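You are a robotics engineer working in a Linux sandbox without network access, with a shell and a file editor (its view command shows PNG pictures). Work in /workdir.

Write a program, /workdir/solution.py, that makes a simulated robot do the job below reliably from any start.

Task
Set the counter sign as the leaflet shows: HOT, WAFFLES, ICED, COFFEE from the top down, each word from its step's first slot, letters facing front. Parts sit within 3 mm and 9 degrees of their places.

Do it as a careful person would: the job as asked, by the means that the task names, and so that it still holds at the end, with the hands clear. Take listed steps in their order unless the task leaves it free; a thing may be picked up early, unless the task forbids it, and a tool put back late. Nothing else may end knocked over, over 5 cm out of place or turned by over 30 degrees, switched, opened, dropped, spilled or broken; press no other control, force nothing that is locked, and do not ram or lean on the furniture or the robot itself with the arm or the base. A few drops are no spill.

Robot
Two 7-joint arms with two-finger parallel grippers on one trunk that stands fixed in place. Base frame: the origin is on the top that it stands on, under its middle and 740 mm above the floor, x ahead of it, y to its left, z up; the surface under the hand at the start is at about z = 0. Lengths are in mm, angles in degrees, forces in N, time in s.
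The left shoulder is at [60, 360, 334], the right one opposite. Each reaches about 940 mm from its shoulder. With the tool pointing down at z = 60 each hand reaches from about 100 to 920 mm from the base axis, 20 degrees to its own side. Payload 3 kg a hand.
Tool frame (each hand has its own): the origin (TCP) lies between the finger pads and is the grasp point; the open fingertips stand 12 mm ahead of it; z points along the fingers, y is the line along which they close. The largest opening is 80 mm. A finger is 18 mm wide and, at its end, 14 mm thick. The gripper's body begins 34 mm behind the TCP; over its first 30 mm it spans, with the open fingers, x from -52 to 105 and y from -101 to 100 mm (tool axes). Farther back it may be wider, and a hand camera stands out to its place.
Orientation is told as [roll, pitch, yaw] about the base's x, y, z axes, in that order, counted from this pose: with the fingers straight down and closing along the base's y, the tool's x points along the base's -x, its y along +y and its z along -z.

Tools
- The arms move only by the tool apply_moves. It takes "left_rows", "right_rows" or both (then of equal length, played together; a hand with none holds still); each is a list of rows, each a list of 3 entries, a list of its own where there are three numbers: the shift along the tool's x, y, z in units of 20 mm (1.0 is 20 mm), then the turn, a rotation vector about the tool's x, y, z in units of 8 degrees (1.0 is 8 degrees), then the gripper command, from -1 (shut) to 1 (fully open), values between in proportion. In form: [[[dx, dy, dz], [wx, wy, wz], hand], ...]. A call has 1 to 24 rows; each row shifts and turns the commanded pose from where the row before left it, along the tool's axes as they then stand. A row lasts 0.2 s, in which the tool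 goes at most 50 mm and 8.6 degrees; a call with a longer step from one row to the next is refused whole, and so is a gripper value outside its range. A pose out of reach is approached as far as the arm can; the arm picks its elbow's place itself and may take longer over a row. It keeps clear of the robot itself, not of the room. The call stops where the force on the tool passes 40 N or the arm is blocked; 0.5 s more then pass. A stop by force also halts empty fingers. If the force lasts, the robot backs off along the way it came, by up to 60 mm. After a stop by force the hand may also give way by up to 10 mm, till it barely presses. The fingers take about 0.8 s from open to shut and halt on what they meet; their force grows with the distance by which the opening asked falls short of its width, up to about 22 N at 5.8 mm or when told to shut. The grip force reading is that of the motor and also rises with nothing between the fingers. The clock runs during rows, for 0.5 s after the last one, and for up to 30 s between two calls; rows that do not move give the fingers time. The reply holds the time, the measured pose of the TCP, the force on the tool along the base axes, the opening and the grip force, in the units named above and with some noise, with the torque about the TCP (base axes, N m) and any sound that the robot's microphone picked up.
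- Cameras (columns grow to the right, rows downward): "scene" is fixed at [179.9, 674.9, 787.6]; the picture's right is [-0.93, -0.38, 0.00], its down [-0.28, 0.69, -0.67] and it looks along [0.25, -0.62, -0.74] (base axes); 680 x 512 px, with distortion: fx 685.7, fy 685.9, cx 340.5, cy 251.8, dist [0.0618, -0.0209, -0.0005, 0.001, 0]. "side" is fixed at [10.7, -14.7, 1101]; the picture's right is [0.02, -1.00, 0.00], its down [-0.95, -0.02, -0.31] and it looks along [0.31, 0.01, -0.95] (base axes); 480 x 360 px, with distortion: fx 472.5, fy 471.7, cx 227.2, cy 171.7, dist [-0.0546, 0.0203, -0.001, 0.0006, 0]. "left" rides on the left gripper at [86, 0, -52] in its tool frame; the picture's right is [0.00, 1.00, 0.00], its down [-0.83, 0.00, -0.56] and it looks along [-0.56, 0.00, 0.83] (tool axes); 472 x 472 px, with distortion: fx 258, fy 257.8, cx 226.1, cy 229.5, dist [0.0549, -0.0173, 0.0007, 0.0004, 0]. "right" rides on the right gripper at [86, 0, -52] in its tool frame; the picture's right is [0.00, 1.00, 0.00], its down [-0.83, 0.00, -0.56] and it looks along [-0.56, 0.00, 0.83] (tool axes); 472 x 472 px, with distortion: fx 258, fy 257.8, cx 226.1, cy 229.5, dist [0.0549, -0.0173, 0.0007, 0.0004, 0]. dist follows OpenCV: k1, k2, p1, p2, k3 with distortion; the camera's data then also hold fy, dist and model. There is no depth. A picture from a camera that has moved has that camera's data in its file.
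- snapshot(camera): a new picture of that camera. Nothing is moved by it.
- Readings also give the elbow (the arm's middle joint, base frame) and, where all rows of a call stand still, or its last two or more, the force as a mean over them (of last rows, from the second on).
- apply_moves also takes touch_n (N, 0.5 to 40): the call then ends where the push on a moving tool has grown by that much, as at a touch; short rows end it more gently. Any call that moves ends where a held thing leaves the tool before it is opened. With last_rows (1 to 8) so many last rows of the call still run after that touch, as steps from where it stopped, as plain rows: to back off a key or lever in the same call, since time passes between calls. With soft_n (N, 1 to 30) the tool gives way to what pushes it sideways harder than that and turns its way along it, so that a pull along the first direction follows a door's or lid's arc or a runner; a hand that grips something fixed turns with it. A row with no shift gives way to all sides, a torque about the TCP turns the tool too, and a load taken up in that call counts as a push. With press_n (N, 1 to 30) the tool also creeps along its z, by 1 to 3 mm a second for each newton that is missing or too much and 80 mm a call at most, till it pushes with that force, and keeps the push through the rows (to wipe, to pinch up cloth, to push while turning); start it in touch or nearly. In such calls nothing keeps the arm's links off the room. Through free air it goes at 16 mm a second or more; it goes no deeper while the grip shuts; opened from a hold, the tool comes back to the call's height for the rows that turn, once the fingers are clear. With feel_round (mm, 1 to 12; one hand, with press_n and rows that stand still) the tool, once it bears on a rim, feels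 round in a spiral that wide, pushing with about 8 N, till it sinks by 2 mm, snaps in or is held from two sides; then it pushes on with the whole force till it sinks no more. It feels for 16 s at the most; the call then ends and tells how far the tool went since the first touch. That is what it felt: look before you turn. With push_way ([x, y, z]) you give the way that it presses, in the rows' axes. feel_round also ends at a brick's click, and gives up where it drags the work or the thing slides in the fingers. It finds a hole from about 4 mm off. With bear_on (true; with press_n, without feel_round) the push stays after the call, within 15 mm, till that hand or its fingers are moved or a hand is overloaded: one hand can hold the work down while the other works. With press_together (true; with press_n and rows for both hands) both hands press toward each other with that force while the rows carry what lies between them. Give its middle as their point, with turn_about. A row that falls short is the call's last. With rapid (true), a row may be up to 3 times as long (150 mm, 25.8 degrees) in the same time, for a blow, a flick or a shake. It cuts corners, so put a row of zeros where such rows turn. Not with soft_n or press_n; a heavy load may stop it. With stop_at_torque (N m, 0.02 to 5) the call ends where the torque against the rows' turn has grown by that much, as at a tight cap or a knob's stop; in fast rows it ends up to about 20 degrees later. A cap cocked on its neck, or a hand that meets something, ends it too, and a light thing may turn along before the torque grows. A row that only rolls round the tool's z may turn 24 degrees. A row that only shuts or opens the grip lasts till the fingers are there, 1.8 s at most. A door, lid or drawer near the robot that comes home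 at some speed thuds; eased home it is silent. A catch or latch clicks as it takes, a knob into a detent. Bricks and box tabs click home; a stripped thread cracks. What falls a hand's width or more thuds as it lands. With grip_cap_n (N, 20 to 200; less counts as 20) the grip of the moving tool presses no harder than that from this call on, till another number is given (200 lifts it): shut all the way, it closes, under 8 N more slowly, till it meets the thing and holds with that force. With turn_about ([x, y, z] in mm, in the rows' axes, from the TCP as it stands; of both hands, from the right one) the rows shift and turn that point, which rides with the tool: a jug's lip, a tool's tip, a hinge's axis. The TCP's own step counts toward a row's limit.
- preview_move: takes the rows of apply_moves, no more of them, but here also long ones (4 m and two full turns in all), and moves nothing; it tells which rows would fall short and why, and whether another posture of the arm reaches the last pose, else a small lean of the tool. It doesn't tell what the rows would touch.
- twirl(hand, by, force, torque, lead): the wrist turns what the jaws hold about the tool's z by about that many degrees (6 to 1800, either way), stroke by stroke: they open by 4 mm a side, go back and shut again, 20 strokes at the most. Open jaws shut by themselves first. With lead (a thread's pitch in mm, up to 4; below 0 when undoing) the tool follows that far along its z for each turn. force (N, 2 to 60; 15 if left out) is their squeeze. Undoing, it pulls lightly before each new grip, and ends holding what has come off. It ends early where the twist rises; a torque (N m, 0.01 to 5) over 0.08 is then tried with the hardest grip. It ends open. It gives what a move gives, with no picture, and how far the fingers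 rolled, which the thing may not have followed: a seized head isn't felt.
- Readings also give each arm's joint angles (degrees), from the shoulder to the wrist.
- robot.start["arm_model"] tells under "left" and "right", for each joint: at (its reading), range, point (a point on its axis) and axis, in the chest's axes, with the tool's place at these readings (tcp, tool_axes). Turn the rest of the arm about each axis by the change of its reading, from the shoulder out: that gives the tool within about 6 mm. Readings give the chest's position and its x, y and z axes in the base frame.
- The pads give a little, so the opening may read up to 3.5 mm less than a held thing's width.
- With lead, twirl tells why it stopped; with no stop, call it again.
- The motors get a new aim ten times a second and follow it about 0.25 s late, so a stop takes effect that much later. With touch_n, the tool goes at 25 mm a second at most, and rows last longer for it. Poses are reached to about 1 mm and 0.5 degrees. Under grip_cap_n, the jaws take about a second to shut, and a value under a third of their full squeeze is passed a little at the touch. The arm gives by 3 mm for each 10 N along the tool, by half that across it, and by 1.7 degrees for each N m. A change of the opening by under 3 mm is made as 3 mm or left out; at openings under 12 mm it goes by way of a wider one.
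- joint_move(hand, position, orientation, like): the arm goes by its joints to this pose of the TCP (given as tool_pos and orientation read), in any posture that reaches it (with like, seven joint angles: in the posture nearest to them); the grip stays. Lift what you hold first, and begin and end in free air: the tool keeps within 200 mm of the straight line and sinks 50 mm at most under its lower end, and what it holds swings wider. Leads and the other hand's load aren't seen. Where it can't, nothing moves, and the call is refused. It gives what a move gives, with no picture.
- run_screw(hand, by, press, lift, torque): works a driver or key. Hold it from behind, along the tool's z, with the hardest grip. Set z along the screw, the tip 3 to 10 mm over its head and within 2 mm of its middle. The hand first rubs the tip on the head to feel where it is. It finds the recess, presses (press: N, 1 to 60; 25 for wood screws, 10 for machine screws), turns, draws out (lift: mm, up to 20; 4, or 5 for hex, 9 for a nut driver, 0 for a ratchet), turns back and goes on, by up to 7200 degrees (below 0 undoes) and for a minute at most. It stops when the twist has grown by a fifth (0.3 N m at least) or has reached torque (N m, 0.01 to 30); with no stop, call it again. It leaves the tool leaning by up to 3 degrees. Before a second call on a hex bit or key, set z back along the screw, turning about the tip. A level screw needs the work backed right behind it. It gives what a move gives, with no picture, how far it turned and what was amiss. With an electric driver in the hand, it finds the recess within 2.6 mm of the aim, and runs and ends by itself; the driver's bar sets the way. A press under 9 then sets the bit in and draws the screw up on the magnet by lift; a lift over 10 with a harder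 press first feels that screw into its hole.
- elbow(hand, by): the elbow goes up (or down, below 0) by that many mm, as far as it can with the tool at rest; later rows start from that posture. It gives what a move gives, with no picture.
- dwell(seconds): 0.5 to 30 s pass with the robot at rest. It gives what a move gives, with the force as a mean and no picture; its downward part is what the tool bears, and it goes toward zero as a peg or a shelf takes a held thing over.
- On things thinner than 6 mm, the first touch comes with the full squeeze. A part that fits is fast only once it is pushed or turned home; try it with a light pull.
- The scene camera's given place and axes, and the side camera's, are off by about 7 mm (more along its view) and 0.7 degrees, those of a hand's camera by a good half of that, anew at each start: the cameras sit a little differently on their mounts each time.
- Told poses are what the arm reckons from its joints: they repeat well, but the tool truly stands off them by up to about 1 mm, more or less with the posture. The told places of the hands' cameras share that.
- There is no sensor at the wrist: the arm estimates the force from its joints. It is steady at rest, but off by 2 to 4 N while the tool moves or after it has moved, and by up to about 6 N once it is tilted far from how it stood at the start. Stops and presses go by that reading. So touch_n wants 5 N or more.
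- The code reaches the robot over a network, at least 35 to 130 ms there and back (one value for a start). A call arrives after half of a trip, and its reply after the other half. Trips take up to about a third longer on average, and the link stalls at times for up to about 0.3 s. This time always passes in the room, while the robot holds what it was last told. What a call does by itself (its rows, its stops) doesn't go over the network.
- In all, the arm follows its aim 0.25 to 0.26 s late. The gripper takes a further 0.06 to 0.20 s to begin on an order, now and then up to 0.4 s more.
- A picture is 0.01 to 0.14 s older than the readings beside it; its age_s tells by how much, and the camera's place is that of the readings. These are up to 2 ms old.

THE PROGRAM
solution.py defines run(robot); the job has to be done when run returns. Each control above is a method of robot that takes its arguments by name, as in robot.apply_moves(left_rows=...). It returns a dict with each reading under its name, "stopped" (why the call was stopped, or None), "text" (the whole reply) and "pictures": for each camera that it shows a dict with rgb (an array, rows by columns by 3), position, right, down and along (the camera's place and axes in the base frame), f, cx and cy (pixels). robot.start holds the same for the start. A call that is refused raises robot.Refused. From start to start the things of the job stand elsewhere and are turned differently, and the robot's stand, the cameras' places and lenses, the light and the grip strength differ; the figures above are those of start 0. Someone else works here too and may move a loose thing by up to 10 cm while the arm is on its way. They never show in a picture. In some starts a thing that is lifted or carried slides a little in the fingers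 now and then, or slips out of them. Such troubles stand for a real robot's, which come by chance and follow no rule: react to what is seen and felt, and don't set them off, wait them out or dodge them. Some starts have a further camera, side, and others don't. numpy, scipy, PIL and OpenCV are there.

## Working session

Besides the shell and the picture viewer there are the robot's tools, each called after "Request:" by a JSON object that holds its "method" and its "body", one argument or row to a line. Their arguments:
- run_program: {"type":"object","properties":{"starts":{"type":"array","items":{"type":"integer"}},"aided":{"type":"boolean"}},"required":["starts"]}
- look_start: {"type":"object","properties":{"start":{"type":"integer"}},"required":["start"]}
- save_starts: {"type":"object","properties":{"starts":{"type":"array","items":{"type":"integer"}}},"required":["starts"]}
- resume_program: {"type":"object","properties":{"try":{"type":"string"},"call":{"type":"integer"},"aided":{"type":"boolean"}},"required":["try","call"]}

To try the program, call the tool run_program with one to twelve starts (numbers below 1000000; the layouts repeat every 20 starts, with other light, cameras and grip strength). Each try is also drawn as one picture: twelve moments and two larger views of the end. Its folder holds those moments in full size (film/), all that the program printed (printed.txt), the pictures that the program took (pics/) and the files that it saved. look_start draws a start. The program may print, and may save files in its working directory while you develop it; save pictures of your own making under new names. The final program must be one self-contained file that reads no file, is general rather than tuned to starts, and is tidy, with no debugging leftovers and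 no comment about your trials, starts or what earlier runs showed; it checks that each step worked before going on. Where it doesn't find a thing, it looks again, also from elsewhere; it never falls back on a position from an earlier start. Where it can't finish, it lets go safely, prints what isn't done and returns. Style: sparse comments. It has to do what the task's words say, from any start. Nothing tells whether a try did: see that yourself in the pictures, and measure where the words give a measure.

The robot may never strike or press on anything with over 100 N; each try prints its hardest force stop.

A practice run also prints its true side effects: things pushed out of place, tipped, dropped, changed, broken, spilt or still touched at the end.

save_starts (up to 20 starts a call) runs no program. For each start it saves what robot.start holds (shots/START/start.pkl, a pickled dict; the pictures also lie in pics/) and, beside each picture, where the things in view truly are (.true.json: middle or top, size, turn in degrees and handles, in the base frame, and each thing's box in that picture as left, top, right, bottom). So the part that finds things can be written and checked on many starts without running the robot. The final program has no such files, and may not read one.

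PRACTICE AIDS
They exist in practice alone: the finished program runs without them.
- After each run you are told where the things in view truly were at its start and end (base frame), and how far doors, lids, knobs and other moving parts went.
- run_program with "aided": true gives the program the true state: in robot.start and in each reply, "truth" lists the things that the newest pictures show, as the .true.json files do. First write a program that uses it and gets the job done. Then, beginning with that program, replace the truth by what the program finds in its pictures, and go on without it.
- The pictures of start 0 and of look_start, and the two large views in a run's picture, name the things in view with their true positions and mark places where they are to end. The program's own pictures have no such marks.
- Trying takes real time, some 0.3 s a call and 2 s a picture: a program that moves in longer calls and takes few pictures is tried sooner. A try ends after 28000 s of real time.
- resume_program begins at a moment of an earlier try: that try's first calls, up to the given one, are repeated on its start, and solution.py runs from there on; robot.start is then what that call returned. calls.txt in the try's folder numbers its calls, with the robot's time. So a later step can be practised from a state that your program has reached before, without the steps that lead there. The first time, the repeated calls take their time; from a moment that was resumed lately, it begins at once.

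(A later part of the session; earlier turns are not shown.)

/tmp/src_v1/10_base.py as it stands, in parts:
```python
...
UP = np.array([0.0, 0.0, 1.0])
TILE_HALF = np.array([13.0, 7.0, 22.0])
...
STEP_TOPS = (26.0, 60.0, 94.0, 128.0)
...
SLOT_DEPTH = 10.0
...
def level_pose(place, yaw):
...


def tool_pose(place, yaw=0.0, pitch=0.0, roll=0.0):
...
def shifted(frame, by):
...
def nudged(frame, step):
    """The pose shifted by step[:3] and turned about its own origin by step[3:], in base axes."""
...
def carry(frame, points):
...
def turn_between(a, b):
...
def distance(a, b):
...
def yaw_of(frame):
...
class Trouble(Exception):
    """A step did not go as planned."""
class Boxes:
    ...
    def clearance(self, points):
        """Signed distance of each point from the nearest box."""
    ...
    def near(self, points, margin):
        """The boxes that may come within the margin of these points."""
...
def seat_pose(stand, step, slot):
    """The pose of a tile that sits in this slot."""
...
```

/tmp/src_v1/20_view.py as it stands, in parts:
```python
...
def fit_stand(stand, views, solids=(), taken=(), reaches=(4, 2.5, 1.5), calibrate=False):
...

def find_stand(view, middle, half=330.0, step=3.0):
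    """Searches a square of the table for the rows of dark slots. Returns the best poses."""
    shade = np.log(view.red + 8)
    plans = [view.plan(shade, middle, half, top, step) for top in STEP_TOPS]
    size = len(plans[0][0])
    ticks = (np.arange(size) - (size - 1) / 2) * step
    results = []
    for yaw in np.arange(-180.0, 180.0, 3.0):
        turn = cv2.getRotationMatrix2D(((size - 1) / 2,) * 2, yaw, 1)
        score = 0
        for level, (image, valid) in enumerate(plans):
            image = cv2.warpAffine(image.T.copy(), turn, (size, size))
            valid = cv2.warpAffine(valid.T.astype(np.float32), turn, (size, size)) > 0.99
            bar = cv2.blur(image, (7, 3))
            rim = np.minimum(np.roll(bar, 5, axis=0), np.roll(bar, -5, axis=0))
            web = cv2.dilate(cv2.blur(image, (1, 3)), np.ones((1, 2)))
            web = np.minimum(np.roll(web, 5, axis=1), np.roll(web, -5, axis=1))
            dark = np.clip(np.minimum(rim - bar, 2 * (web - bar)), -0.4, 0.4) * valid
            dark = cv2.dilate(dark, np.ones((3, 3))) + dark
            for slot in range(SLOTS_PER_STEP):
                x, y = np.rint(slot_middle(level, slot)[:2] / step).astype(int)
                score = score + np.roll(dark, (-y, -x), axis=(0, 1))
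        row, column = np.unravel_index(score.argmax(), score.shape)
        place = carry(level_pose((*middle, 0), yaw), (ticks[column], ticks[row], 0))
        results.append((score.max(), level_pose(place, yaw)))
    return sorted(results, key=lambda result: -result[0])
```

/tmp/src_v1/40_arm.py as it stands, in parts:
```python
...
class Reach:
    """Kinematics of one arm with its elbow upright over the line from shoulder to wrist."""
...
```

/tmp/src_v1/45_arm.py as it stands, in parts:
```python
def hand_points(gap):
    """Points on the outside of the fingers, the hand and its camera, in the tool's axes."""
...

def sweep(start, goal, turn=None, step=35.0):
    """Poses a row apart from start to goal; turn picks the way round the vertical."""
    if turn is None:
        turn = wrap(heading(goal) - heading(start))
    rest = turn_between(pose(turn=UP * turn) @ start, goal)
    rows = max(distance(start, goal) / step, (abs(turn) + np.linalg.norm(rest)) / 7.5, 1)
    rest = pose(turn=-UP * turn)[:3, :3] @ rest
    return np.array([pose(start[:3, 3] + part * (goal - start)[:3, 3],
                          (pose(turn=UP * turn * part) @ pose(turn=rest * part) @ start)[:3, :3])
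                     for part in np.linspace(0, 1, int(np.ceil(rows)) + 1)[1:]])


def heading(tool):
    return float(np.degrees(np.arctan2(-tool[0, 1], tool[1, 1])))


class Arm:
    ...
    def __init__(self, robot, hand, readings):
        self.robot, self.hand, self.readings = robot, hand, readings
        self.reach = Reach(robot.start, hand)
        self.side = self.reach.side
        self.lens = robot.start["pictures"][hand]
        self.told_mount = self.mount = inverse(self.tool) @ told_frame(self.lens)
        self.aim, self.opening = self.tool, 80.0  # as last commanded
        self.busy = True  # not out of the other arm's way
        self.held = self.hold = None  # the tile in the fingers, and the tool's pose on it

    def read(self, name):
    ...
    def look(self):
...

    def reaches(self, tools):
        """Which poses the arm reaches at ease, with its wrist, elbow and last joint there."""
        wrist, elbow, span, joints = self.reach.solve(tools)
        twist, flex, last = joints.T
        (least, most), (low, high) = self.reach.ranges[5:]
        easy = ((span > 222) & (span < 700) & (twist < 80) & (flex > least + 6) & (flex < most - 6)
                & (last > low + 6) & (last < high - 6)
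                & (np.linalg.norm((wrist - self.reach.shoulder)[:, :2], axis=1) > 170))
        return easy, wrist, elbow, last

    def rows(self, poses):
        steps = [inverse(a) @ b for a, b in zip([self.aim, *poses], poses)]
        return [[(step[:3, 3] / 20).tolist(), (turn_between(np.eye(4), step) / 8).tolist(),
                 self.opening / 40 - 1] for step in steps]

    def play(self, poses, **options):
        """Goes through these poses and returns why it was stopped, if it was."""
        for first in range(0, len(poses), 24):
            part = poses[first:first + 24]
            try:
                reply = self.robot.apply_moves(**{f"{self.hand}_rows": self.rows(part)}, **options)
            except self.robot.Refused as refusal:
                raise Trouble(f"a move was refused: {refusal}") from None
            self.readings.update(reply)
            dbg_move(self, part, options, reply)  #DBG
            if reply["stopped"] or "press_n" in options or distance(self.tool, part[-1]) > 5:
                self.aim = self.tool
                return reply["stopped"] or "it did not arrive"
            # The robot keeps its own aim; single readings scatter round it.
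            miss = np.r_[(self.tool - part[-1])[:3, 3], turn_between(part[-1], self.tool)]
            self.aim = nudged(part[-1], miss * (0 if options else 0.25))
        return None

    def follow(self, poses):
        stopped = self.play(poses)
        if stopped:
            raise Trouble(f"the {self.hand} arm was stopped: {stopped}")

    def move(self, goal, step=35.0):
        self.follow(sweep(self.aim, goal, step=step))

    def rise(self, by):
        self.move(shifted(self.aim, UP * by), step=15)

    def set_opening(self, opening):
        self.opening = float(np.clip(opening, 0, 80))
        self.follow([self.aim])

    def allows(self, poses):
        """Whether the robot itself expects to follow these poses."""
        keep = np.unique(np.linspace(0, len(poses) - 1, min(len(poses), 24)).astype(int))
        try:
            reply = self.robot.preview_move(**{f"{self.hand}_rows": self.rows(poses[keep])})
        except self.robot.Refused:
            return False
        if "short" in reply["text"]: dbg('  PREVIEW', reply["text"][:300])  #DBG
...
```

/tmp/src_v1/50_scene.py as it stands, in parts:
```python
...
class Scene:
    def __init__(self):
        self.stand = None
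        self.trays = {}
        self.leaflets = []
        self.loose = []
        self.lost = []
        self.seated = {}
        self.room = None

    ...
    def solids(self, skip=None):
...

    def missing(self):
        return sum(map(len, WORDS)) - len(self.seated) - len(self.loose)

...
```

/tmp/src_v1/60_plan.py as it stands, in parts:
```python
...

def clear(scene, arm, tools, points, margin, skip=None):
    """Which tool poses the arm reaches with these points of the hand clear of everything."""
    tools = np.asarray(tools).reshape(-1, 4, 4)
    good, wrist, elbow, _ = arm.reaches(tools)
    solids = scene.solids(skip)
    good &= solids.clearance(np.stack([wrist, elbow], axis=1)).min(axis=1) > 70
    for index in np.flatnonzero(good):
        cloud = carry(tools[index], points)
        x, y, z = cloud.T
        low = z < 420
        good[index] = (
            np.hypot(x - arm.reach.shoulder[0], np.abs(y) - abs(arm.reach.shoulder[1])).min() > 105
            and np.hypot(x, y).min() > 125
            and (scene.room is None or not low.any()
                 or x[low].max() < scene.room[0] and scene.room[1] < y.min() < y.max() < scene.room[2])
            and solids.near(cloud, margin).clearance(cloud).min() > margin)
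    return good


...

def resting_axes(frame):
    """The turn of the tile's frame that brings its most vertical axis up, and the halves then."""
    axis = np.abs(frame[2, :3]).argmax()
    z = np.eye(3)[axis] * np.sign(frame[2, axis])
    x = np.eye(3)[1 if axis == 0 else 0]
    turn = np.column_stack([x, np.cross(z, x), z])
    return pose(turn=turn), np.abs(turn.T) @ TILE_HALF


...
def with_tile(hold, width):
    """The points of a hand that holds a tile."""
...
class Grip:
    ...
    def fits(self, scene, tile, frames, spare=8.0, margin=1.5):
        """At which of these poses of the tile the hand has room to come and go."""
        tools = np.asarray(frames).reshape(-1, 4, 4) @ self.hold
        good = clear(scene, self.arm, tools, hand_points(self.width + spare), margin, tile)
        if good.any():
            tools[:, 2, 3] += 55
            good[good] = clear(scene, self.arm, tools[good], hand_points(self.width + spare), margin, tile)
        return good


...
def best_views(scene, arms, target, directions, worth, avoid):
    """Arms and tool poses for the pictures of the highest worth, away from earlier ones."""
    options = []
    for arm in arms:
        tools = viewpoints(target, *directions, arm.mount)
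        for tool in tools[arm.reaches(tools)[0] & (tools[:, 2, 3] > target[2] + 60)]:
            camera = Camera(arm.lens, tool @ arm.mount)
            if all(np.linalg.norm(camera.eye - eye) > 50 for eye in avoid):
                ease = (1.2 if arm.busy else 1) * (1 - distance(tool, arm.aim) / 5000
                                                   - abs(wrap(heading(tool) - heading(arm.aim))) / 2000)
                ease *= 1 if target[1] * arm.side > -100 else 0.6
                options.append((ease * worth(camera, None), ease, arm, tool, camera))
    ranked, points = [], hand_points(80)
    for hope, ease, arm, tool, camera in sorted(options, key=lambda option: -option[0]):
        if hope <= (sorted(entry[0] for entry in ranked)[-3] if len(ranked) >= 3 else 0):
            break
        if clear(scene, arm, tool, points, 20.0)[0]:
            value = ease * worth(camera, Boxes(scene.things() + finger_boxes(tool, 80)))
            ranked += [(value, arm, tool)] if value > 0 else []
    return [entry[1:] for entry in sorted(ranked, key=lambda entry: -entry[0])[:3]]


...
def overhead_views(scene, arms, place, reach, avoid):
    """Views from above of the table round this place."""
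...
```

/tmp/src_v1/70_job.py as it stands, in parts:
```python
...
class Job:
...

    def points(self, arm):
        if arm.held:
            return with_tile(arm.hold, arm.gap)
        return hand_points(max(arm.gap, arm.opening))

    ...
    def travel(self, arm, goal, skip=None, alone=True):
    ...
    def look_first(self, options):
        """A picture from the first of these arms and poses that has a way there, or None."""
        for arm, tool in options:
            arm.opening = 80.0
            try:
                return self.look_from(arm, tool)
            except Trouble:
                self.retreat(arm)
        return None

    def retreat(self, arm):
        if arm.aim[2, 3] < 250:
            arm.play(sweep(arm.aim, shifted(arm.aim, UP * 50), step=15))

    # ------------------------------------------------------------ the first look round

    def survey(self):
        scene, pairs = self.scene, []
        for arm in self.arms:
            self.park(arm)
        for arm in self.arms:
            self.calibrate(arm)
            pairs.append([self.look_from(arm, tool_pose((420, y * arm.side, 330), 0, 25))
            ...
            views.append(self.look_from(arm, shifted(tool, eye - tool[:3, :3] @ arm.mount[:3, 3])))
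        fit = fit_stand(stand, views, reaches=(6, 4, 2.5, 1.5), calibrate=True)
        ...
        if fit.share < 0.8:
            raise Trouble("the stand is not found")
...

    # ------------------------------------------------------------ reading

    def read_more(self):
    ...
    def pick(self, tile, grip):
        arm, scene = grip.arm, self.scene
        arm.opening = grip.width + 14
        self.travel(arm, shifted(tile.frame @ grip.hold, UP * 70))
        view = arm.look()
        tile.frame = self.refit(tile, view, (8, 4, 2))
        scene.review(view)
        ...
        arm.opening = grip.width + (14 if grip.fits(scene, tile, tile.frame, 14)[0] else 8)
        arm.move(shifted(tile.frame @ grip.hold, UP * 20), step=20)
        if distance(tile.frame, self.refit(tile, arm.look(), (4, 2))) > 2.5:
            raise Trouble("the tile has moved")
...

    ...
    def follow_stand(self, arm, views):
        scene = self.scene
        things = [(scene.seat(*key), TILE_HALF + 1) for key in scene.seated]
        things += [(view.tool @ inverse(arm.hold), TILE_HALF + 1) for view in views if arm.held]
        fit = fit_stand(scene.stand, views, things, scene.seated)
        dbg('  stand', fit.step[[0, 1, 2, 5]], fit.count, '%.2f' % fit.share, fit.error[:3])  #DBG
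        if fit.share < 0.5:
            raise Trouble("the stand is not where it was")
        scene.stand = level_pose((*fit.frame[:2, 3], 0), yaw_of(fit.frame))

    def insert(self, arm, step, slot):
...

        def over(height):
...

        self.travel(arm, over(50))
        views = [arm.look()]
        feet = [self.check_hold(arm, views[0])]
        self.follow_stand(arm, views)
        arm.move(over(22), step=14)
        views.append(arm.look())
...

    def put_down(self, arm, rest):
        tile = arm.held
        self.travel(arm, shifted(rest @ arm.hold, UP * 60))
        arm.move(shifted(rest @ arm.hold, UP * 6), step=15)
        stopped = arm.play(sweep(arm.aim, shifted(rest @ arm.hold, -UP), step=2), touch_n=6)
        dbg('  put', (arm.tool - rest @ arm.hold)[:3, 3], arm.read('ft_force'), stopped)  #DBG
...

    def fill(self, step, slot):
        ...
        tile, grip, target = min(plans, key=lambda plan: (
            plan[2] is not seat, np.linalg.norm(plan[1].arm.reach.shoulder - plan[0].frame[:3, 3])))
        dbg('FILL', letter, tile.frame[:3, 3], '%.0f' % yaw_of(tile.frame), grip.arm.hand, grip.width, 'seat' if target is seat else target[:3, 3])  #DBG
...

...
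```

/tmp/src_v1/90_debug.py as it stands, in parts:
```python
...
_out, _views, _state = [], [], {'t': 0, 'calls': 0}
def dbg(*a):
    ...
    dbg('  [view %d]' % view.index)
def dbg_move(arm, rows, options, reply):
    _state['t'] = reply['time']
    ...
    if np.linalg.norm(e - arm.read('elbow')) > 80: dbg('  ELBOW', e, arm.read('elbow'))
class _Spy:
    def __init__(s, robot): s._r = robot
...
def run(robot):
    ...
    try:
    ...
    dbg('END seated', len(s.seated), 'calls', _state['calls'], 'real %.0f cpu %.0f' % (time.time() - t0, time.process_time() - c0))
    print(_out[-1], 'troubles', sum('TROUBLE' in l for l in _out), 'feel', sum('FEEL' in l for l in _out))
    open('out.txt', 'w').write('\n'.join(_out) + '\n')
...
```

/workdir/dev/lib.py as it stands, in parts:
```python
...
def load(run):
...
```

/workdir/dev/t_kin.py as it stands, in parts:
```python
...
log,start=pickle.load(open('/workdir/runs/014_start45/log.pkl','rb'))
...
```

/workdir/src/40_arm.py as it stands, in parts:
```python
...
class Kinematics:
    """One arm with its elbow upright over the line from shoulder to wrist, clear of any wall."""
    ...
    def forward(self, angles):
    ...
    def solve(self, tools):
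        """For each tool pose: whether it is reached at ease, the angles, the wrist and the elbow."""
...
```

```bash
cd /workdir && cat src/35_letters.py src/38_room.py; cat dev/lib.py; cat lg; cat exp/e3.py; ls runs dev
```

```text
# ---------------------------------------------------------------- reading letters

def arc(x, z, half_width, half_height, first, last):
    angles = np.radians(np.linspace(first, last, 24))
    return list(zip(x + half_width * np.cos(angles), z + half_height * np.sin(angles)))


STROKES = {  # middle lines on the tile's front, from its centre
    "A": [[(-9.0, -5), (0, 15.2), (9.0, -5)], [(-5, 1.7), (5, 1.7)]],
    "C": [arc(2.0, 5.7, 9.2, 9.2, 52, 308)],
    "D": [[(-7.6, -3.2), (-7.6, 14.5)] + arc(-1.2, 5.65, 8.9, 8.85, 90, -90) + [(-7.6, -3.2)]],
    "E": [[(4.6, 14.5), (-4.2, 14.5), (-4.2, -3.2), (4.6, -3.2)], [(-4.2, 6), (4.3, 6)]],
    "F": [[(4.3, 14.5), (-4, 14.5), (-4, -4)], [(-4, 6), (4, 6)]],
    "H": [[(-7.1, -4), (-7.1, 15)], [(7.1, -4), (7.1, 15)], [(-7, 5.9), (7, 5.9)]],
    "I": [[(0, -4), (0, 15)]],
    "L": [[(-4.5, 15), (-4.5, -3.2), (4.9, -3.2)]],
    "O": [arc(0, 5.7, 9.2, 9.2, 0, 360)],
    "S": [arc(0.5, 11, 4.2, 3.8, 40, 240) + arc(-0.2, 1, 4.7, 4.4, 65, -155)],
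    "T": [[(-7, 14.5), (7, 14.5)], [(0, 14.5), (0, -4)]],
    "W": [[(-9.8, 16), (-4.6, -3.5), (0, 14.5), (4.6, -3.5), (9.8, 16)]],
}
LETTERS = sorted(STROKES)
FLIPS = [pose(turn=turn) for turn in ((0, 0, 0), (0, 180, 0), (0, 0, 180), (180, 0, 0))]
FACE_X, FACE_Z = np.arange(-11.0, 11.5), np.arange(20.0, -20.5, -1)


def draw_glyphs():
    """Each letter upright and upside down, at a pixel a millimetre with a margin of one."""
    glyphs = []
    for letter in LETTERS:
        ink = np.zeros((43 * 8, 25 * 8), np.uint8)
        lines = [np.rint((np.array(line) * (1, -1) + (12.5, 21.5)) * 8 - 0.5).astype(np.int32)
                 for line in STROKES[letter]]
        cv2.polylines(ink, lines, False, 255, 21 if letter == "W" else 29)
        ink[:38], ink[216:] = 0, 0
        ink = cv2.resize(ink, (25, 43), interpolation=cv2.INTER_AREA) / np.float32(255)
        glyphs += [ink, ink[::-1, ::-1]]
    return np.dstack(glyphs)


GLYPHS = draw_glyphs()


def read_face(view, frame, solids):
    """Log likelihoods of each letter upright and upside down, and of none, on the front face."""
    nothing = np.zeros((len(LETTERS), 2)), 0.0
    toward = unit(carry(inverse(frame), view.eye) + (0, TILE_HALF[1], 0))
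    if toward[1] > -0.25:
        return nothing
    points = carry(frame, lattice(FACE_Z, [-TILE_HALF[1]], FACE_X)[:, ::-1])
    seen = view.shows(points, solids)
    if seen.mean() < 0.5:
        return nothing
    pixels = view.project(points).reshape(len(FACE_Z), len(FACE_X), 2)
    shade = view.sample(view.grey, pixels).ravel()[seen]

    scale = np.column_stack([pixels[20, 12] - pixels[20, 11], pixels[21, 11] - pixels[20, 11]])
    blur = np.linalg.inv(0.8 * np.linalg.inv(scale.T @ scale) + 0.2 * np.eye(2))
    offsets = lattice(np.arange(-7, 8), np.arange(-7, 8))[:, ::-1]
    kernel = np.exp(-0.5 * ((offsets @ blur) * offsets).sum(axis=1)).reshape(15, 15)
    inks = cv2.filter2D(GLYPHS, -1, kernel / kernel.sum(), borderType=cv2.BORDER_CONSTANT)
    inks = np.stack([inks[r:r + len(FACE_Z), c:c + len(FACE_X)].reshape(len(seen), -1)[seen]
                     for r in range(3) for c in range(3)])

    z, x = (lattice(FACE_Z, FACE_X)[seen] / 20).T
    smooth = np.column_stack([z ** 0, z, z ** 2, z ** 3, x, x * z])
    paper = np.ones(len(shade), bool)
    for _ in range(3):
        light = np.maximum(smooth @ np.linalg.lstsq(smooth[paper], shade[paper], rcond=None)[0], 3)
        paper = shade > 0.85 * light
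    basis = np.linalg.qr(smooth)[0]
    dark = 1 - np.minimum(shade / light, 1.3)
    dark -= basis @ (basis.T @ dark)
    inks = inks - basis @ (basis.T @ inks)
    overlap, energy, blank = dark @ inks, (inks ** 2).sum(axis=1), dark @ dark
    depth = np.clip(overlap / np.maximum(energy, 1e-6), 0.5, 1.0)
    errors = (blank - 2 * depth * overlap + depth ** 2 * energy).min(axis=0)
    least = min(errors.min(), blank)
    weight = min(seen.sum() * abs(np.linalg.det(scale)) / 25, 25) / (least + 0.003 * seen.sum())
    return (least - errors).reshape(-1, 2) * weight, (least - blank) * weight


def read_tile(view, frame, solids):
    """Log likelihoods by letter and by the flip that turns the frame into the tile's own."""
    scores = np.zeros((len(LETTERS), len(FLIPS)))
    for side in (0, 2):
        inked, blank = read_face(view, frame @ FLIPS[side], solids)
        scores[:, side:side + 2] += inked
        scores[:, 2 - side:4 - side] += blank
    return np.maximum(scores, -40)


# ---------------------------------------------------------------- trays and leaflet

def find_tray(views, middle, half=300.0, step=3.0):
    """The pose of a grey-green tray near this place, or None."""
    total = count = 0
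    for view in views:
        smooth = cv2.blur(view.rgb, (5, 5)) + 3
        hue, valid = view.plan(np.log(smooth[..., 0] / smooth[..., 1]), middle, half, 8.0, step)
        total = total + valid * np.sign(np.percentile(hue[valid], 8) + 0.06 - hue)
        count = count + valid
    green = (total / np.maximum(count, 1)).T.astype(np.float32)
    size = len(green)
    inner = tuple(int(2 * side / step) // 2 * 2 + 1 for side in TRAY_HALF)
    best = (0.4, None)
    for yaw in np.arange(-90.0, 90.0, 1.5):
        turn = cv2.getRotationMatrix2D(((size - 1) / 2,) * 2, yaw, 1)
        turned = cv2.warpAffine(green, turn, (size, size))
        inside, with_ring = (cv2.boxFilter(turned, -1, tuple(np.add(inner, ring)), normalize=False,
                                           borderType=cv2.BORDER_CONSTANT) for ring in (0, 8))
        score = (2 * inside - with_ring) / np.prod(inner)
        if score.max() > best[0]:
            row, column = np.unravel_index(score.argmax(), score.shape)
            offset = (np.array([column, row]) - (size - 1) / 2) * step
            best = (score.max(), level_pose((*middle, 0), yaw) @ pose((*offset, 0)))
    return best[1]


def tray_boxes(tray):
    x, y = TRAY_HALF
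    parts = [((0, 0, 0), (x, y, TRAY_FLOOR))]
    for side in (-1, 1):
        parts += [((side * (x - 2), 0, 0), (5, y, TRAY_RIM)), ((0, side * (y - 2), 0), (x, 5, TRAY_RIM))]
    return [(tray @ pose(place), np.array(half, float)) for place, half in parts]


def raised_points(first, second):
    """Points in space from two pictures taken side by side."""
    images = [np.clip(128 * view.grey / (cv2.blur(view.grey, (41, 41)) + 4), 0, 255).astype(np.uint8)
              for view in (first, second)]
    free = 255 - cv2.dilate(first.finger_mask(), np.ones((25, 25)))
    corners = cv2.goodFeaturesToTrack(cv2.blur(images[0], (3, 3)), 900, 0.03, 5, mask=free)
    if corners is None:
        return np.zeros((0, 3))
    rays = first.rays(corners)
    guess = second.project(first.eye + 330 * rays).astype(np.float32).reshape(-1, 1, 2)
    ends, found, _ = cv2.calcOpticalFlowPyrLK(*images, corners, guess, winSize=(15, 15), maxLevel=2,
                                              flags=cv2.OPTFLOW_USE_INITIAL_FLOW)
    others, base = second.rays(ends), second.eye - first.eye
    across = np.cross(rays, others)
    depth = (np.cross(base, others) * across).sum(axis=1) / np.maximum((across ** 2).sum(axis=1), 1e-9)
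    points = first.eye + depth[:, None] * rays
    good = ((found.ravel() > 0) & (np.linalg.norm(second.project(points) - ends[:, 0], axis=1) < 0.7)
            & first.frames(corners[:, 0], 10) & second.shows(points) & (depth > 130) & (depth < 700))
    return points[good & (points[:, 2] > 20)]


def find_leaflet(points):
    """The steep, printed sheet among these points as a box, or None."""
    if len(points) < 40:
        return None
    picks = points[np.random.default_rng(0).integers(len(points), size=(600, 3))]
    normals = unit(np.cross(picks[:, 1] - picks[:, 0], picks[:, 2] - picks[:, 0]))
    close = np.abs(normals @ points.T - (normals * picks[:, 0]).sum(axis=1)[:, None]) < 4
    close &= ((np.abs(normals[:, 2]) < 0.75) & (np.linalg.norm(normals, axis=1) > 0.5))[:, None]
    inside = close[close.sum(axis=1).argmax()]
    if inside.sum() < 40:
        return None
    for _ in range(3):
        middle = points[inside].mean(axis=0)
        normal = np.linalg.svd(points[inside] - middle, full_matrices=False)[2][2]
        inside = np.abs((points - middle) @ normal) < 4
    normal *= np.sign(normal[2])
    across = unit(np.cross(UP, normal))
    slope = np.cross(normal, across)
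    middle += across * np.percentile((points[inside] - middle) @ across, (2, 98)).mean()
    middle += slope * (LEAFLET_HALF[1] - 20 - middle[2] / slope[2])
    half = np.array(LEAFLET_HALF)
    return pose(middle - normal * (half[2] - 3), np.column_stack([across, slope, normal])), half
import glob,sys,pickle,time
sys.path.insert(0,'/workdir/dev')
for f in sorted(glob.glob('/workdir/src/[0-8]*.py')):
    exec(compile(open(f).read(),f,'exec'))
from layouts import *
from mont import mont
np.set_printoptions(precision=2,suppress=True,linewidth=170)
NOM=pose((86.5,0,-52.1),Rotation.from_euler('xyz',[-34.2,0,90],degrees=True).as_matrix())
def view_of(l,mount=NOM):
    h,tag,r,truth,pic=l
    tool=pose(r[h+'_tool_pos'],told_frame(pic)[:3,:3]@NOM[:3,:3].T)
    v=View(pic,tool,r[h+'_finger_gap'],mount); v.hand=h; v.tag=tag
    return v
def canvas(v,k=2,gain=None):
    im=v.rgb[...,::-1]; im=255*np.clip(im/np.percentile(im,99.5),0,1)**.8
    return cv2.resize(im,None,fx=k,fy=k,interpolation=cv2.INTER_CUBIC).clip(0,255).astype(np.uint8).copy()
def draw_box(im,v,frame,half,col=(0,255,0),k=2):
    c=lattice(*[(-1,1)]*3); p=((v.project(carry(frame,c*half))+.5)*k-.5)
    for i in range(8):
        for j in range(i):
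            if np.abs(c[i]-c[j]).sum()==2: cv2.line(im,tuple((p[i]*16).astype(int)),tuple((p[j]*16).astype(int)),col,1,cv2.LINE_AA,4)
def draw_edges(im,v,edges,col=(0,255,0),k=2):
    a=(v.project(edges[:,0]-edges[:,1])+.5)*k-.5;b=(v.project(edges[:,0]+edges[:,1])+.5)*k-.5
    for p,q in zip(a,b): cv2.line(im,tuple((p*16).astype(int)),tuple((q*16).astype(int)),col,1,cv2.LINE_AA,4)
def dbg(*a): print(*a)
def load(run):
    import os
    d=sorted(glob.glob(f'/workdir/runs/{run}*'))[-1]
    return pickle.load(open(d+'/views.pkl','rb'))
def vw(e,mount=None):
    p=dict(e['picture']); p['rgb']=cv2.imdecode(p['jpg'],1)
    return View(p,e['tool'],e['gap'],e['mount'] if mount is None else mount)
def scene_of(e):
    s=Scene(); s.stand=e['stand']; s.trays=e['trays']; s.leaflets=e['leaflets']; s.seated=e['seated']
    for f,l in e['loose']:
        t=Tile(f); t.letter=l; s.loose.append(t)
    if s.trays: s.measure_room()
    return s
def show(run,idx,cols=3,size=620,boxes=True):
    L=load(run); ims=[]
    for i in idx:
        e=L[i]; v=vw(e); im=canvas(v,2)
        if boxes:
            for f,l in e['loose']:
                if v.frames(v.project(f[:3,3])): draw_box(im,v,f,TILE_HALF)
            if e['hold'] is not None: draw_box(im,v,v.tool@inverse(e['hold']),TILE_HALF,(255,255,0))
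        im=cv2.rotate(im,cv2.ROTATE_180); cv2.putText(im,str(i),(8,30),0,1,(0,0,255),2); ims.append(im)
    mont(ims,'/workdir/view/a.png',min(cols,len(ims)),size,rot=False)
#!/bin/bash
# lg run_start [pattern]
grep -E "${2:-TROUBLE|STOP|LOST|SEARCH|SOUND|PREVIEW|FEEL|EXC|END|missing}" runs/$1*/out.txt | cut -c1-${3:-200}

def job_run(self):
    L, R = self.arms
    rob = L.robot
    log = []
    def rec(tag, arm, poses=None):
        log.append((tag, arm.hand, poses, np.array(arm.read('joint angles')), np.array(arm.read('elbow')), arm.tool, arm.readings['time']))
    for arm in self.arms: self.park(arm)
    arm = L
    rec('start', arm)
    goals = [tool_pose((400, 300, 250), 0), tool_pose((400, 300, 250), -90), tool_pose((300, 0, 250), -90), tool_pose((390, 420, 150), -90),
             tool_pose((450, 200, 200), 0, 25), tool_pose((350, -150, 250), -60), tool_pose((380, 300, 150), 20), tool_pose((380, 300, 150), -140), tool_pose((520, 100, 250), 0, -30), tool_pose((400, 300, 250), 0)]
    for n in (2, 24):
        for g in goals:
            p = sweep(arm.aim, g)
            for i in range(0, len(p), n):
                a = arm.aim
                arm.play(p[i:i + n]); rec('move', arm, [a, *p[i:i + n]])
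            dbg('goal', g[:3, 3], arm.read('elbow'), arm.reaches(g[None])[2][0], arm.read('joint angles'))
            if n == 24:
                t = arm.readings['time']
                r = rob.elbow(hand=arm.hand, by=80); arm.readings.update(r); rec('elbow', arm)
                dbg('   up', arm.read('elbow'), r['time'] - t, r['stopped'], (arm.tool - g)[:3, 3], r['text'].split('\n')[-1][:150])
        for i in range(2): arm.play([arm.aim] * 10); rec('still', arm); dbg('still', arm.read('elbow'))
    for swing, g in zip((25, -25, 10), goals[2:5]):
        like = np.array(arm.read('joint angles')); like[0] += swing; like[2] -= swing
        t = arm.readings['time']
        ang = Rotation.from_matrix(g[:3, :3] @ np.diag([-1.0, 1.0, -1.0])).as_euler('xyz', degrees=True)
        r = rob.joint_move(hand=arm.hand, position=g[:3, 3].tolist(), orientation=ang.tolist(), like=like.tolist()); arm.readings.update(r); rec('joint', arm, like)
        dbg('joint', like, arm.read('joint angles'), r['time'] - t, (arm.tool - g)[:3, 3], r['text'].split('\n')[-1][:200])
    pickle.dump((log, {k: v for k, v in rob.start.items() if k != 'pictures'}), open('log.pkl', 'wb'))
Job.run = job_run
dev:
calib.pkl
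geo0.py
layouts.py
lib.py
mini.py
mont.py
ortho.py
t_foot.py
t_foot2.py
t_glyph.py
t_hand.py
t_kin.py
t_pad.py
t_read.py
t_review.py
t_side.py
t_stand.py
t_tops.py
t_tray.py
t_truth.py
tiles.pkl

runs:
002_start0
003_start0
004_start0
005_start0
006_start0
007_start21
007_start22
007_start24
007_start25
007_start27
007_start29
007_start32
007_start34
007_start35
007_start36
007_start37
007_start39
008_start40
009_start40
010_start40
011_start40
012_start41
012_start42
012_start43
012_start45
013_start45
014_start45
```

```bash
cd /workdir && tail -8 runs/014_start45/out.txt | cut -c1-300; cat dev/t_kin.py; cat dev/layouts.py | head -60; cat dev/t_truth.py; python3 -c "
import pickle
s=pickle.load(open('shots/0/start.pkl','rb'))
print(s.keys()); print(s['arm_model']['left']['range'], s['arm_model']['right']['range'])"
```

```text
 128.8 goal [400. 300. 250.] [-23.9, 381.0, 649.0] [-23.99 374.7  649.32] [12.1, -30.0, -2.4, 161.5, -1.1, 48.0, 10.7]
 128.8    up [-23.1, 381.1, 649.1] 0.9 None [ 0.4  0.  -0.6] chest axes: [[1.0, 0.0, 0.0], [0.0, 1.0, 0.0], [0.0, 0.0, 1.0]]
 132.4 still [-23.1, 381.1, 649.1]
 135.0 still [-23.1, 381.1, 649.1]
 135.0 joint [ 37.  -29.8 -27.2 161.4  -1.3  48.2  11. ] [68.9, -13.3, -12.5, 146.3, -3.9, 46.8, -30.7] 2.5 [-0.3 -1.1  0.6] chest axes: [[1.0, -0.0001, 0.0], [0.0001, 1.0, 0.0], [0.0, 0.0, 1.0]]
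 135.0 joint [ 43.9 -13.3  12.5 146.3  -3.9  46.8 -30.7] [24.6, -18.6, -41.1, 166.8, -24.9, 29.8, -83.0] 2.1 [-0.3 -0.3  0.2] chest axes: [[1.0, 0.0002, 0.0], [-0.0002, 1.0, 0.0], [0.0, 0.0, 1.0]]
 135.0 joint [ 34.6 -18.6 -51.1 166.8 -24.9  29.8 -83. ] [93.9, 11.8, -75.7, 132.9, 19.3, 69.9, 5.2] 2.9 [ 0.2 -0.9  0.2] chest axes: [[1.0, -0.0001, 0.0], [0.0001, 1.0, 0.0], [0.0, 0.0, 1.0]]
 135.0 END seated 0 calls 102 real 44 cpu 1
from lib import *
log,start=pickle.load(open('/workdir/runs/014_start45/log.pkl','rb'))
K=Kinematics(start,'left'); R=Kinematics(start,'right')
err=[np.linalg.norm((K.forward(l[3])-l[5])[:3,3]) for l in log]; print('fk',np.percentile(err,[50,100]))
for l in log[::16]:
    e,q,w,el=K.solve(l[5][None]); print(e[0],q[0].round(),l[3], (K.forward(q[0])-l[5])[:3,3])
rng=np.random.default_rng(0)
T=np.array([tool_pose((rng.uniform(200,550),rng.uniform(-450,450),rng.uniform(50,400)),rng.uniform(-180,180),rng.uniform(-45,45)) for _ in range(2000)])
for k in (K,R):
    t=time.time(); e,q,w,el=k.solve(T); print(time.time()-t,e.mean())
    d=[(distance(k.forward(a),b),np.linalg.norm(turn_between(k.forward(a),b))) for a,b in zip(q[e][:300],T[e])]; print(np.percentile(d,[50,99,100],axis=0).T, k.ranges[6], k.at)
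import pickle,glob,json,numpy as np
def merge(items,out):
    for t in items:
        for o in out:
            if o['name']==t['name'] and np.hypot(*(np.array(o['centre'])-t['centre'])[:2])<3: break
        else: out.append(t)
def survey(n):
    return pickle.load(open(glob.glob(f'/workdir/runs/007_start{n}/log.pkl')[0],'rb'))
SURVEYS=[21,22,24,25,27,29,32,34,35,36,37,39]
def truth_of(log):
    out=[]
    for l in log: merge(l[3],out)
    return out
if __name__=='__main__':
    for n in SURVEYS:
        t=truth_of(survey(n))
        print(n,len(t),[ (x['name'][7].upper(),int(x['centre'][0]),int(x['centre'][1]),int(x['yaw'])) for x in t if 'tile' in x['name'] and abs(x['yaw']+90)>10],[(x['centre'][:2],x['yaw']) for x in t if 'stand' in x['name']], set(x['name'] for x in t if 'tile' not in x['name']))
from lib import *
import sys
L=load(sys.argv[1])
if len(sys.argv)>2: print(L[3]['truth'][:2])
for i,e in enumerate(L):
    st=[t for t in (e['truth'] or []) if 'stand' in t['name']]
    print(i,e['t'],e['hand'][0],e['tool'][:3,3].round(),e['hold'] is not None, st and st[0]['centre'])
dict_keys(['stopped', 'text', 'time', 'left_tool_pos', 'left_orientation', 'left_ft_force', 'left_ft_torque', 'left_finger_gap', 'left_grip_force', 'left_joint angles', 'left_elbow', 'right_tool_pos', 'right_orientation', 'right_ft_force', 'right_ft_torque', 'right_finger_gap', 'right_grip_force', 'right_joint angles', 'right_elbow', 'chest position', 'chest axes', 'pictures', 'arm_model'])
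[[-164.0, 164.0], [-99.0, 99.0], [-164.0, 164.0], [6.0, 174.0], [-164.0, 164.0], [-33.0, 179.0], [-209.0, 119.0]] [[-164.0, 164.0], [-99.0, 99.0], [-164.0, 164.0], [6.0, 174.0], [-164.0, 164.0], [-33.0, 179.0], [-209.0, 119.0]]
```

View /workdir/start0/pics/000_scene.png

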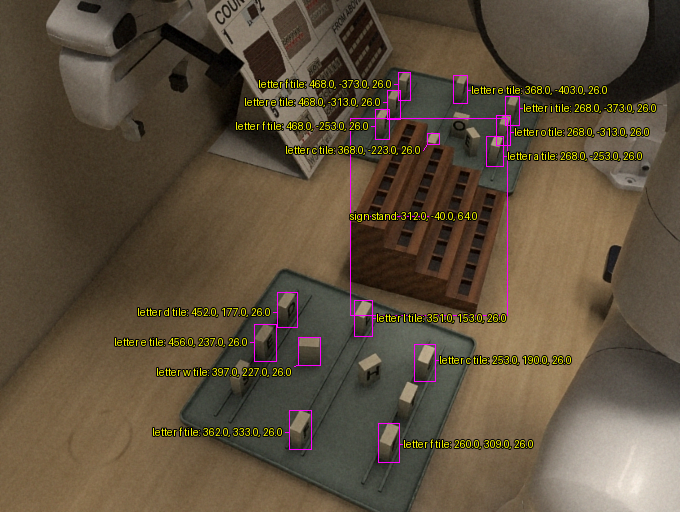

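```bash
cd /workdir && python3 - <<'EOF'
import re
p='src/45_arm.py'; s=open(p).read()
s=s.replace('''        self.reach = Reach(robot.start, hand)
        self.side = self.reach.side
''','''        self.kinematics = Kinematics(robot.start, hand)
        self.side = 1 if hand == "left" else -1
''')
a=s.index('    def reaches(self, tools):'); b=s.index('    def rows(self, poses):')
s=s[:a]+'''    def command(self, name, **arguments):
        try:
            reply = getattr(self.robot, name)(**arguments)
        except self.robot.Refused as refusal:
            raise Trouble(f"a move of the {self.hand} arm was refused: {refusal}") from None
        self.readings.update(reply)
        return reply["stopped"]

'''+s[b:]
a=s.index('    def play(self, poses'); 
s=s[:a]+'''    def play(self, poses, **options):
        """Goes through these poses and returns why it was stopped, if it was."""
        for first in range(0, len(poses), 24):
            part = poses[first:first + 24]
            stopped = self.command("apply_moves", **{f"{self.hand}_rows": self.rows(part)}, **options)
            dbg_move(self, part[-1], stopped, 'rows')  #DBG
            if stopped or "press_n" in options or distance(self.tool, part[-1]) > 5:
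                self.aim = self.tool
                return stopped or "it did not arrive"
            # The robot keeps its own aim; single readings scatter round it.
            miss = np.r_[(self.tool - part[-1])[:3, 3], turn_between(part[-1], self.tool)]
            self.aim = nudged(part[-1], miss * 0.25)
        return None

    def follow(self, poses, **options):
        stopped = self.play(poses, **options)
        if stopped:
            raise Trouble(f"the {self.hand} arm was stopped: {stopped}")

    def move(self, goal, step=35.0, **options):
        self.follow(sweep(self.aim, goal, step), **options)

    def rise(self, by):
        self.move(shifted(self.aim, UP * by), step=15)

    def swing(self, goal, angles):
        """Goes by the joints to this pose, in the posture of these angles."""
        turn = Rotation.from_matrix(goal[:3, :3] @ tool_pose((0, 0, 0))[:3, :3])
        stopped = self.command("joint_move", hand=self.hand, position=goal[:3, 3].tolist(),
                               orientation=turn.as_euler("xyz", degrees=True).tolist(),
                               like=angles.tolist())
        dbg_move(self, goal, stopped, 'joint')  #DBG
        self.aim = self.tool
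        if stopped or distance(self.tool, goal) > 5:
            raise Trouble(f"the {self.hand} arm was stopped: {stopped or 'it did not arrive'}")

    def set_opening(self, opening):
        self.opening = float(np.clip(opening, 0, 80))
        self.follow([self.aim])
'''
a=s.index('def sweep('); b=s.index('def heading(')
s=s[:a]+'''def sweep(start, goal, step=35.0):
    """Poses a row apart on the straight way from start to goal."""
    change = np.r_[(goal - start)[:3, 3], turn_between(start, goal)]
    rows = max(np.linalg.norm(change[:3]) / step, np.linalg.norm(change[3:]) / 7.5, 1)
    return np.array([nudged(start, part * change)
                     for part in np.linspace(0, 1, int(np.ceil(rows)) + 1)[1:]])


'''+s[b:]
open(p,'w').write(s)

p='src/60_plan.py'; s=open(p).read()
a=s.index('def clear('); b=s.index('def resting_axes(')
s=s[:a]+'''def has_room(scene, arm, tools, points, margin, skip=None):
    """For each tool pose: whether these points of the hand keep clear of things, walls and robot."""
    solids, (shoulder_x, shoulder_y, _) = scene.solids(skip), np.abs(arm.kinematics.shoulder)
    front, right, left = scene.room or (np.inf, -np.inf, np.inf)
    for tool in tools:
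        cloud = carry(tool, points)
        x, y, _ = cloud.T
        yield (np.hypot(x - shoulder_x, np.abs(y) - shoulder_y).min() > 105
               and np.hypot(x, y).min() > 125 and x.max() < front and right < y.min() < y.max() < left
               and solids.near(cloud, margin).clearance(cloud).min() > margin)


def clear(scene, arm, tools, points, margin, skip=None):
    """Which tool poses the arm reaches with these points of the hand clear of everything."""
    tools = np.asarray(tools).reshape(-1, 4, 4)
    good, _, wrist, elbow = arm.kinematics.solve(tools)
    good &= scene.solids(skip).clearance(np.stack([wrist, elbow], axis=1)).min(axis=1) > 70
    good[good] = list(has_room(scene, arm, tools[good], points, margin, skip))
    return good


def lifted(tool, points, height):
    """The tool's pose, raised if need be till all these points are above that height."""
    return shifted(tool, UP * max(height - carry(tool, points)[:, 2].min(), 0))


def route(scene, arm, goal, points):
    """A pose to rise to, and poses with joint angles that lead from there to above the goal."""
    for height in scene.safe_height() + np.array([4, 30, 60, 100, 150, 220]):
        start, end = (lifted(tool, points, height) for tool in (arm.aim, goal))
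        easy, (first, last), _, _ = arm.kinematics.solve(np.array([start, end]))
        if distance(start, arm.aim) < 1:
            first = np.array(arm.read("joint angles"))
        elif not easy[0]:
            continue
        hops = int(max(distance(start, end) / 250, np.abs(last - first).max() / 100)) + 1
        angles = np.linspace(first, last, 8 * hops + 1)[1:]
        tools = [arm.kinematics.forward(posture) for posture in angles[:-1]] + [end]
        if (easy[1] and min(carry(tool, points)[:, 2].min() for tool in tools) > scene.safe_height()
                and all(has_room(scene, arm, tools[1:], points, 12.0))):
            return start, list(zip(tools, angles))[7::8]
    return None


'''+s[b:]
s=s.replace('''        good = clear(scene, self.arm, tools, hand_points(self.width + spare), margin, tile)
        if good.any():
            tools[:, 2, 3] += 55
            good[good] = clear(scene, self.arm, tools[good], hand_points(self.width + spare), margin, tile)
        return good
''','''        good, points = np.ones(len(tools), bool), hand_points(self.width + spare)
        for height in (tools[:, 2, 3] + 0, tools[:, 2, 3] + 60, scene.safe_height() + 60):
            if good.any():
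                tools[:, 2, 3] = height
                good[good] = clear(scene, self.arm, tools[good], points, margin, tile)
        return good
''')
s=s.replace('arm.reach.shoulder','arm.kinematics.shoulder').replace('arm.reaches(tools)[0]','arm.kinematics.solve(tools)[0]')
open(p,'w').write(s)

p='src/50_scene.py'; s=open(p).read()
s=s.replace('''    def missing(self):''','''    def safe_height(self):
        """Above this nothing is in the way, even if the stand has been pushed aside."""
        if self.room is None:
            return 290.0
        tops = [STEP_TOPS[step] + 2 * TILE_HALF[2] - SLOT_DEPTH for step, _ in self.seated]
        return max(STEP_TOPS + tuple(tops)) + 12

    def missing(self):''')
s=s.replace('''        self.stand = None
        self.trays''','''        self.stand = None
        self.stand_lost = False
        self.trays''')
open(p,'w').write(s)

p='src/70_job.py'; s=open(p).read()
a=s.index('    def points(self, arm):'); b=s.index('    # ------------------------------------------------------------ the first look round')
s=s[:a]+'''    def points(self, arm, opening=0.0):
        if arm.held:
            return with_tile(arm.hold, arm.gap)
        return hand_points(max(arm.gap, opening))

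    def park(self, arm):
        if arm.busy:
            self.hover(arm, tool_pose((500, 330 * arm.side, 540)), alone=False)
            arm.busy = False

    def hover(self, arm, goal, opening=None, alone=True):
        """Takes the hand to the goal, or as far down toward it as is safe without a look."""
        for other in self.arms if alone else ():
            if other is not arm:
                self.park(other)
        points = self.points(arm, opening or 0)
        way = route(self.scene, arm, goal, points)
        if way is None:
            raise Trouble(f"the {arm.hand} arm has no way to {goal[:3, 3].round()}")
        arm.busy = True
        if distance(arm.aim, way[0]) > 1:
            arm.move(way[0], step=20)
        for tool, angles in way[1]:
            arm.swing(tool, angles)
        arm.opening = opening or arm.opening
        end = lifted(goal, points, self.scene.safe_height())
        if distance(arm.aim, end) > 6 or abs(arm.gap - arm.opening) > 4 and not arm.held:
            arm.move(end, step=20)

    def descend(self, arm, goal):
        if distance(arm.aim, goal) > 3:
            arm.move(goal, step=10, touch_n=12)

    def look_from(self, arm, tool):
        self.hover(arm, tool, 80.0)
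        self.descend(arm, tool)
        return arm.look()

    def look_first(self, options):
        """A picture from the first of these arms and poses that has a way there, or None."""
        for arm, tool in options:
            try:
                return self.look_from(arm, tool)
            except Trouble as trouble:
                dbg('  no look', trouble)  #DBG
                self.retreat(arm)
        return None

    def retreat(self, arm):
        goal = lifted(arm.aim, self.points(arm), self.scene.safe_height() + 4)
        if distance(arm.aim, goal) > 1:
            arm.play(sweep(arm.aim, goal, step=15))

'''+s[b:]
s=s.replace('''        arm.opening = grip.width + 14
        self.travel(arm, shifted(tile.frame @ grip.hold, UP * 70))
        view = arm.look()
''','''        self.hover(arm, shifted(tile.frame @ grip.hold, UP * 70), grip.width + 14)
        view = arm.look()
''')
s=s.replace('''        arm.move(shifted(tile.frame @ grip.hold, UP * 20), step=20)
''','''        self.descend(arm, shifted(tile.frame @ grip.hold, UP * 20))
''')
s=s.replace('''        self.travel(arm, over(50))
        views = [arm.look()]''','''        self.hover(arm, over(50))
        views = [arm.look()]''')
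s=s.replace("arm.move(over(22), step=14)","self.descend(arm, over(22))")
s=s.replace('''        self.travel(arm, shifted(rest @ arm.hold, UP * 60))
        arm.move(shifted(rest @ arm.hold, UP * 6), step=15)
''','''        self.hover(arm, shifted(rest @ arm.hold, UP * 60))
        self.descend(arm, shifted(rest @ arm.hold, UP * 6))
''')
s=s.replace('''        if fit.share < 0.5:
            raise Trouble("the stand is not where it was")''','''        if fit.share < 0.5:
            scene.stand_lost = True
            raise Trouble("the stand is not where it was")''')
s=s.replace('arm.reach.shoulder','arm.kinematics.shoulder')
s=s.replace('''        scene = self.scene
        for tile in scene.lost:''','''        scene = self.scene
        if scene.stand_lost:
            self.refind_stand()
        for tile in scene.lost:''')
s=s.replace('''    # ------------------------------------------------------------ reading
''','''    def refind_stand(self):
        scene, views = self.scene, []
        arms = [arm for arm in self.arms if arm.held] or self.arms
        for _ in range(3):
            view = self.look_first(overhead_views(scene, arms, scene.stand[:3, 3] + UP * 80, 330,
                                                  [view.eye for view in views]))
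            views += [view] if view else []
            for _, stand in find_stand(view, scene.stand[:2, 3], 270, taken=scene.seated)[:3] if view else ():
                tiles = [(seat_pose(stand, *key), TILE_HALF + 1) for key in scene.seated]
                fit = fit_stand(stand, views, tiles, scene.seated, (6, 4, 2.5, 1.5))
                dbg('  refind', fit.frame[:3, 3], yaw_of(fit.frame), fit.count, fit.share)  #DBG
                if fit.share > 0.8:
                    scene.stand = level_pose((*fit.frame[:2, 3], 0), yaw_of(fit.frame))
                    scene.stand_lost = False
                    return
        raise Trouble("the stand is not found")

    # ------------------------------------------------------------ reading
''')
s=s.replace('''        self.hover(arm, tool, 80.0)
''','''        self.hover(arm, tool, None if arm.held else 80.0)
''')
s=s.replace('''            self.retreat(arm)
            if arm.held:
                spot''','''            self.retreat(arm)
            if self.scene.stand_lost and arm.busy:
                self.refind_stand()
            if arm.held:
                spot''')
open(p,'w').write(s)

p='src/20_view.py'; s=open(p).read()
s=s.replace("def find_stand(view, middle, half=330.0, step=3.0):","def find_stand(view, middle, half=330.0, step=3.0, taken=()):")
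s=s.replace('''                score = score + np.roll(dark, (-y, -x), axis=(0, 1))''','''                score = score + np.roll(dark, (-y, -x), axis=(0, 1)) * ((level, slot) not in taken)''')
open(p,'w').write(s)

p='src/90_debug.py'; s=open(p).read()
a=s.index('def dbg_move'); b=s.index('class _Spy')
s=s[:a]+'''def dbg_move(arm, goal, stopped, kind):
    reply = arm.readings
    _state['t'] = reply['time']
    if stopped: dbg('  STOP', kind, stopped[:100])
    for line in reply['text'].split('\\n'):
        if 'sound' in line or 'heard' in line: dbg('  SOUND', line)
    e = arm.kinematics.solve(arm.tool[None])[3][0]
    if np.linalg.norm(e - arm.read('elbow')) > 60: dbg('  ELBOW', kind, e, arm.read('elbow'))
    dbg('    mv', kind, arm.hand[0], goal[:3, 3].round(), (arm.tool - goal)[:3, 3], 'gap', arm.gap)
'''+s[b:]
s=s.replace("    print(_out[-1],","    print(_out[-1], 'sounds', sum('SOUND' in l for l in _out),")
open(p,'w').write(s)
EOF
./build.sh; grep -n "reach\b\|travel\|allows" src/*.py | grep -v "20_view" | head
```

```text
1581 solution.py
src/60_plan.py:127:    for azimuth, elevation, reach in lattice(azimuths, elevations, ranges):
src/60_plan.py:128:        eye = target + pose(turn=(0, 0, azimuth))[:3, :3] @ pose(turn=(0, -elevation, 0))[:3, 0] * reach
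src/60_plan.py:183:def overhead_views(scene, arms, place, reach, avoid):
src/60_plan.py:185:    ring = place + lattice((-0.3, 0, 0.3), (-0.3, 0, 0.3), [0]) * reach
src/60_plan.py:193:    directions = np.arange(0, 360, 45), (82, 70, 55), [reach]
src/70_job.py:153:    def search(self, place, reach):
src/70_job.py:155:        dbg('SEARCH', place, reach)  #DBG
src/70_job.py:159:                                                  reach, [view.eye for view in views]))
src/70_job.py:164:            self.scene.add_standing(views, place[:2], 0.7 * reach)
```

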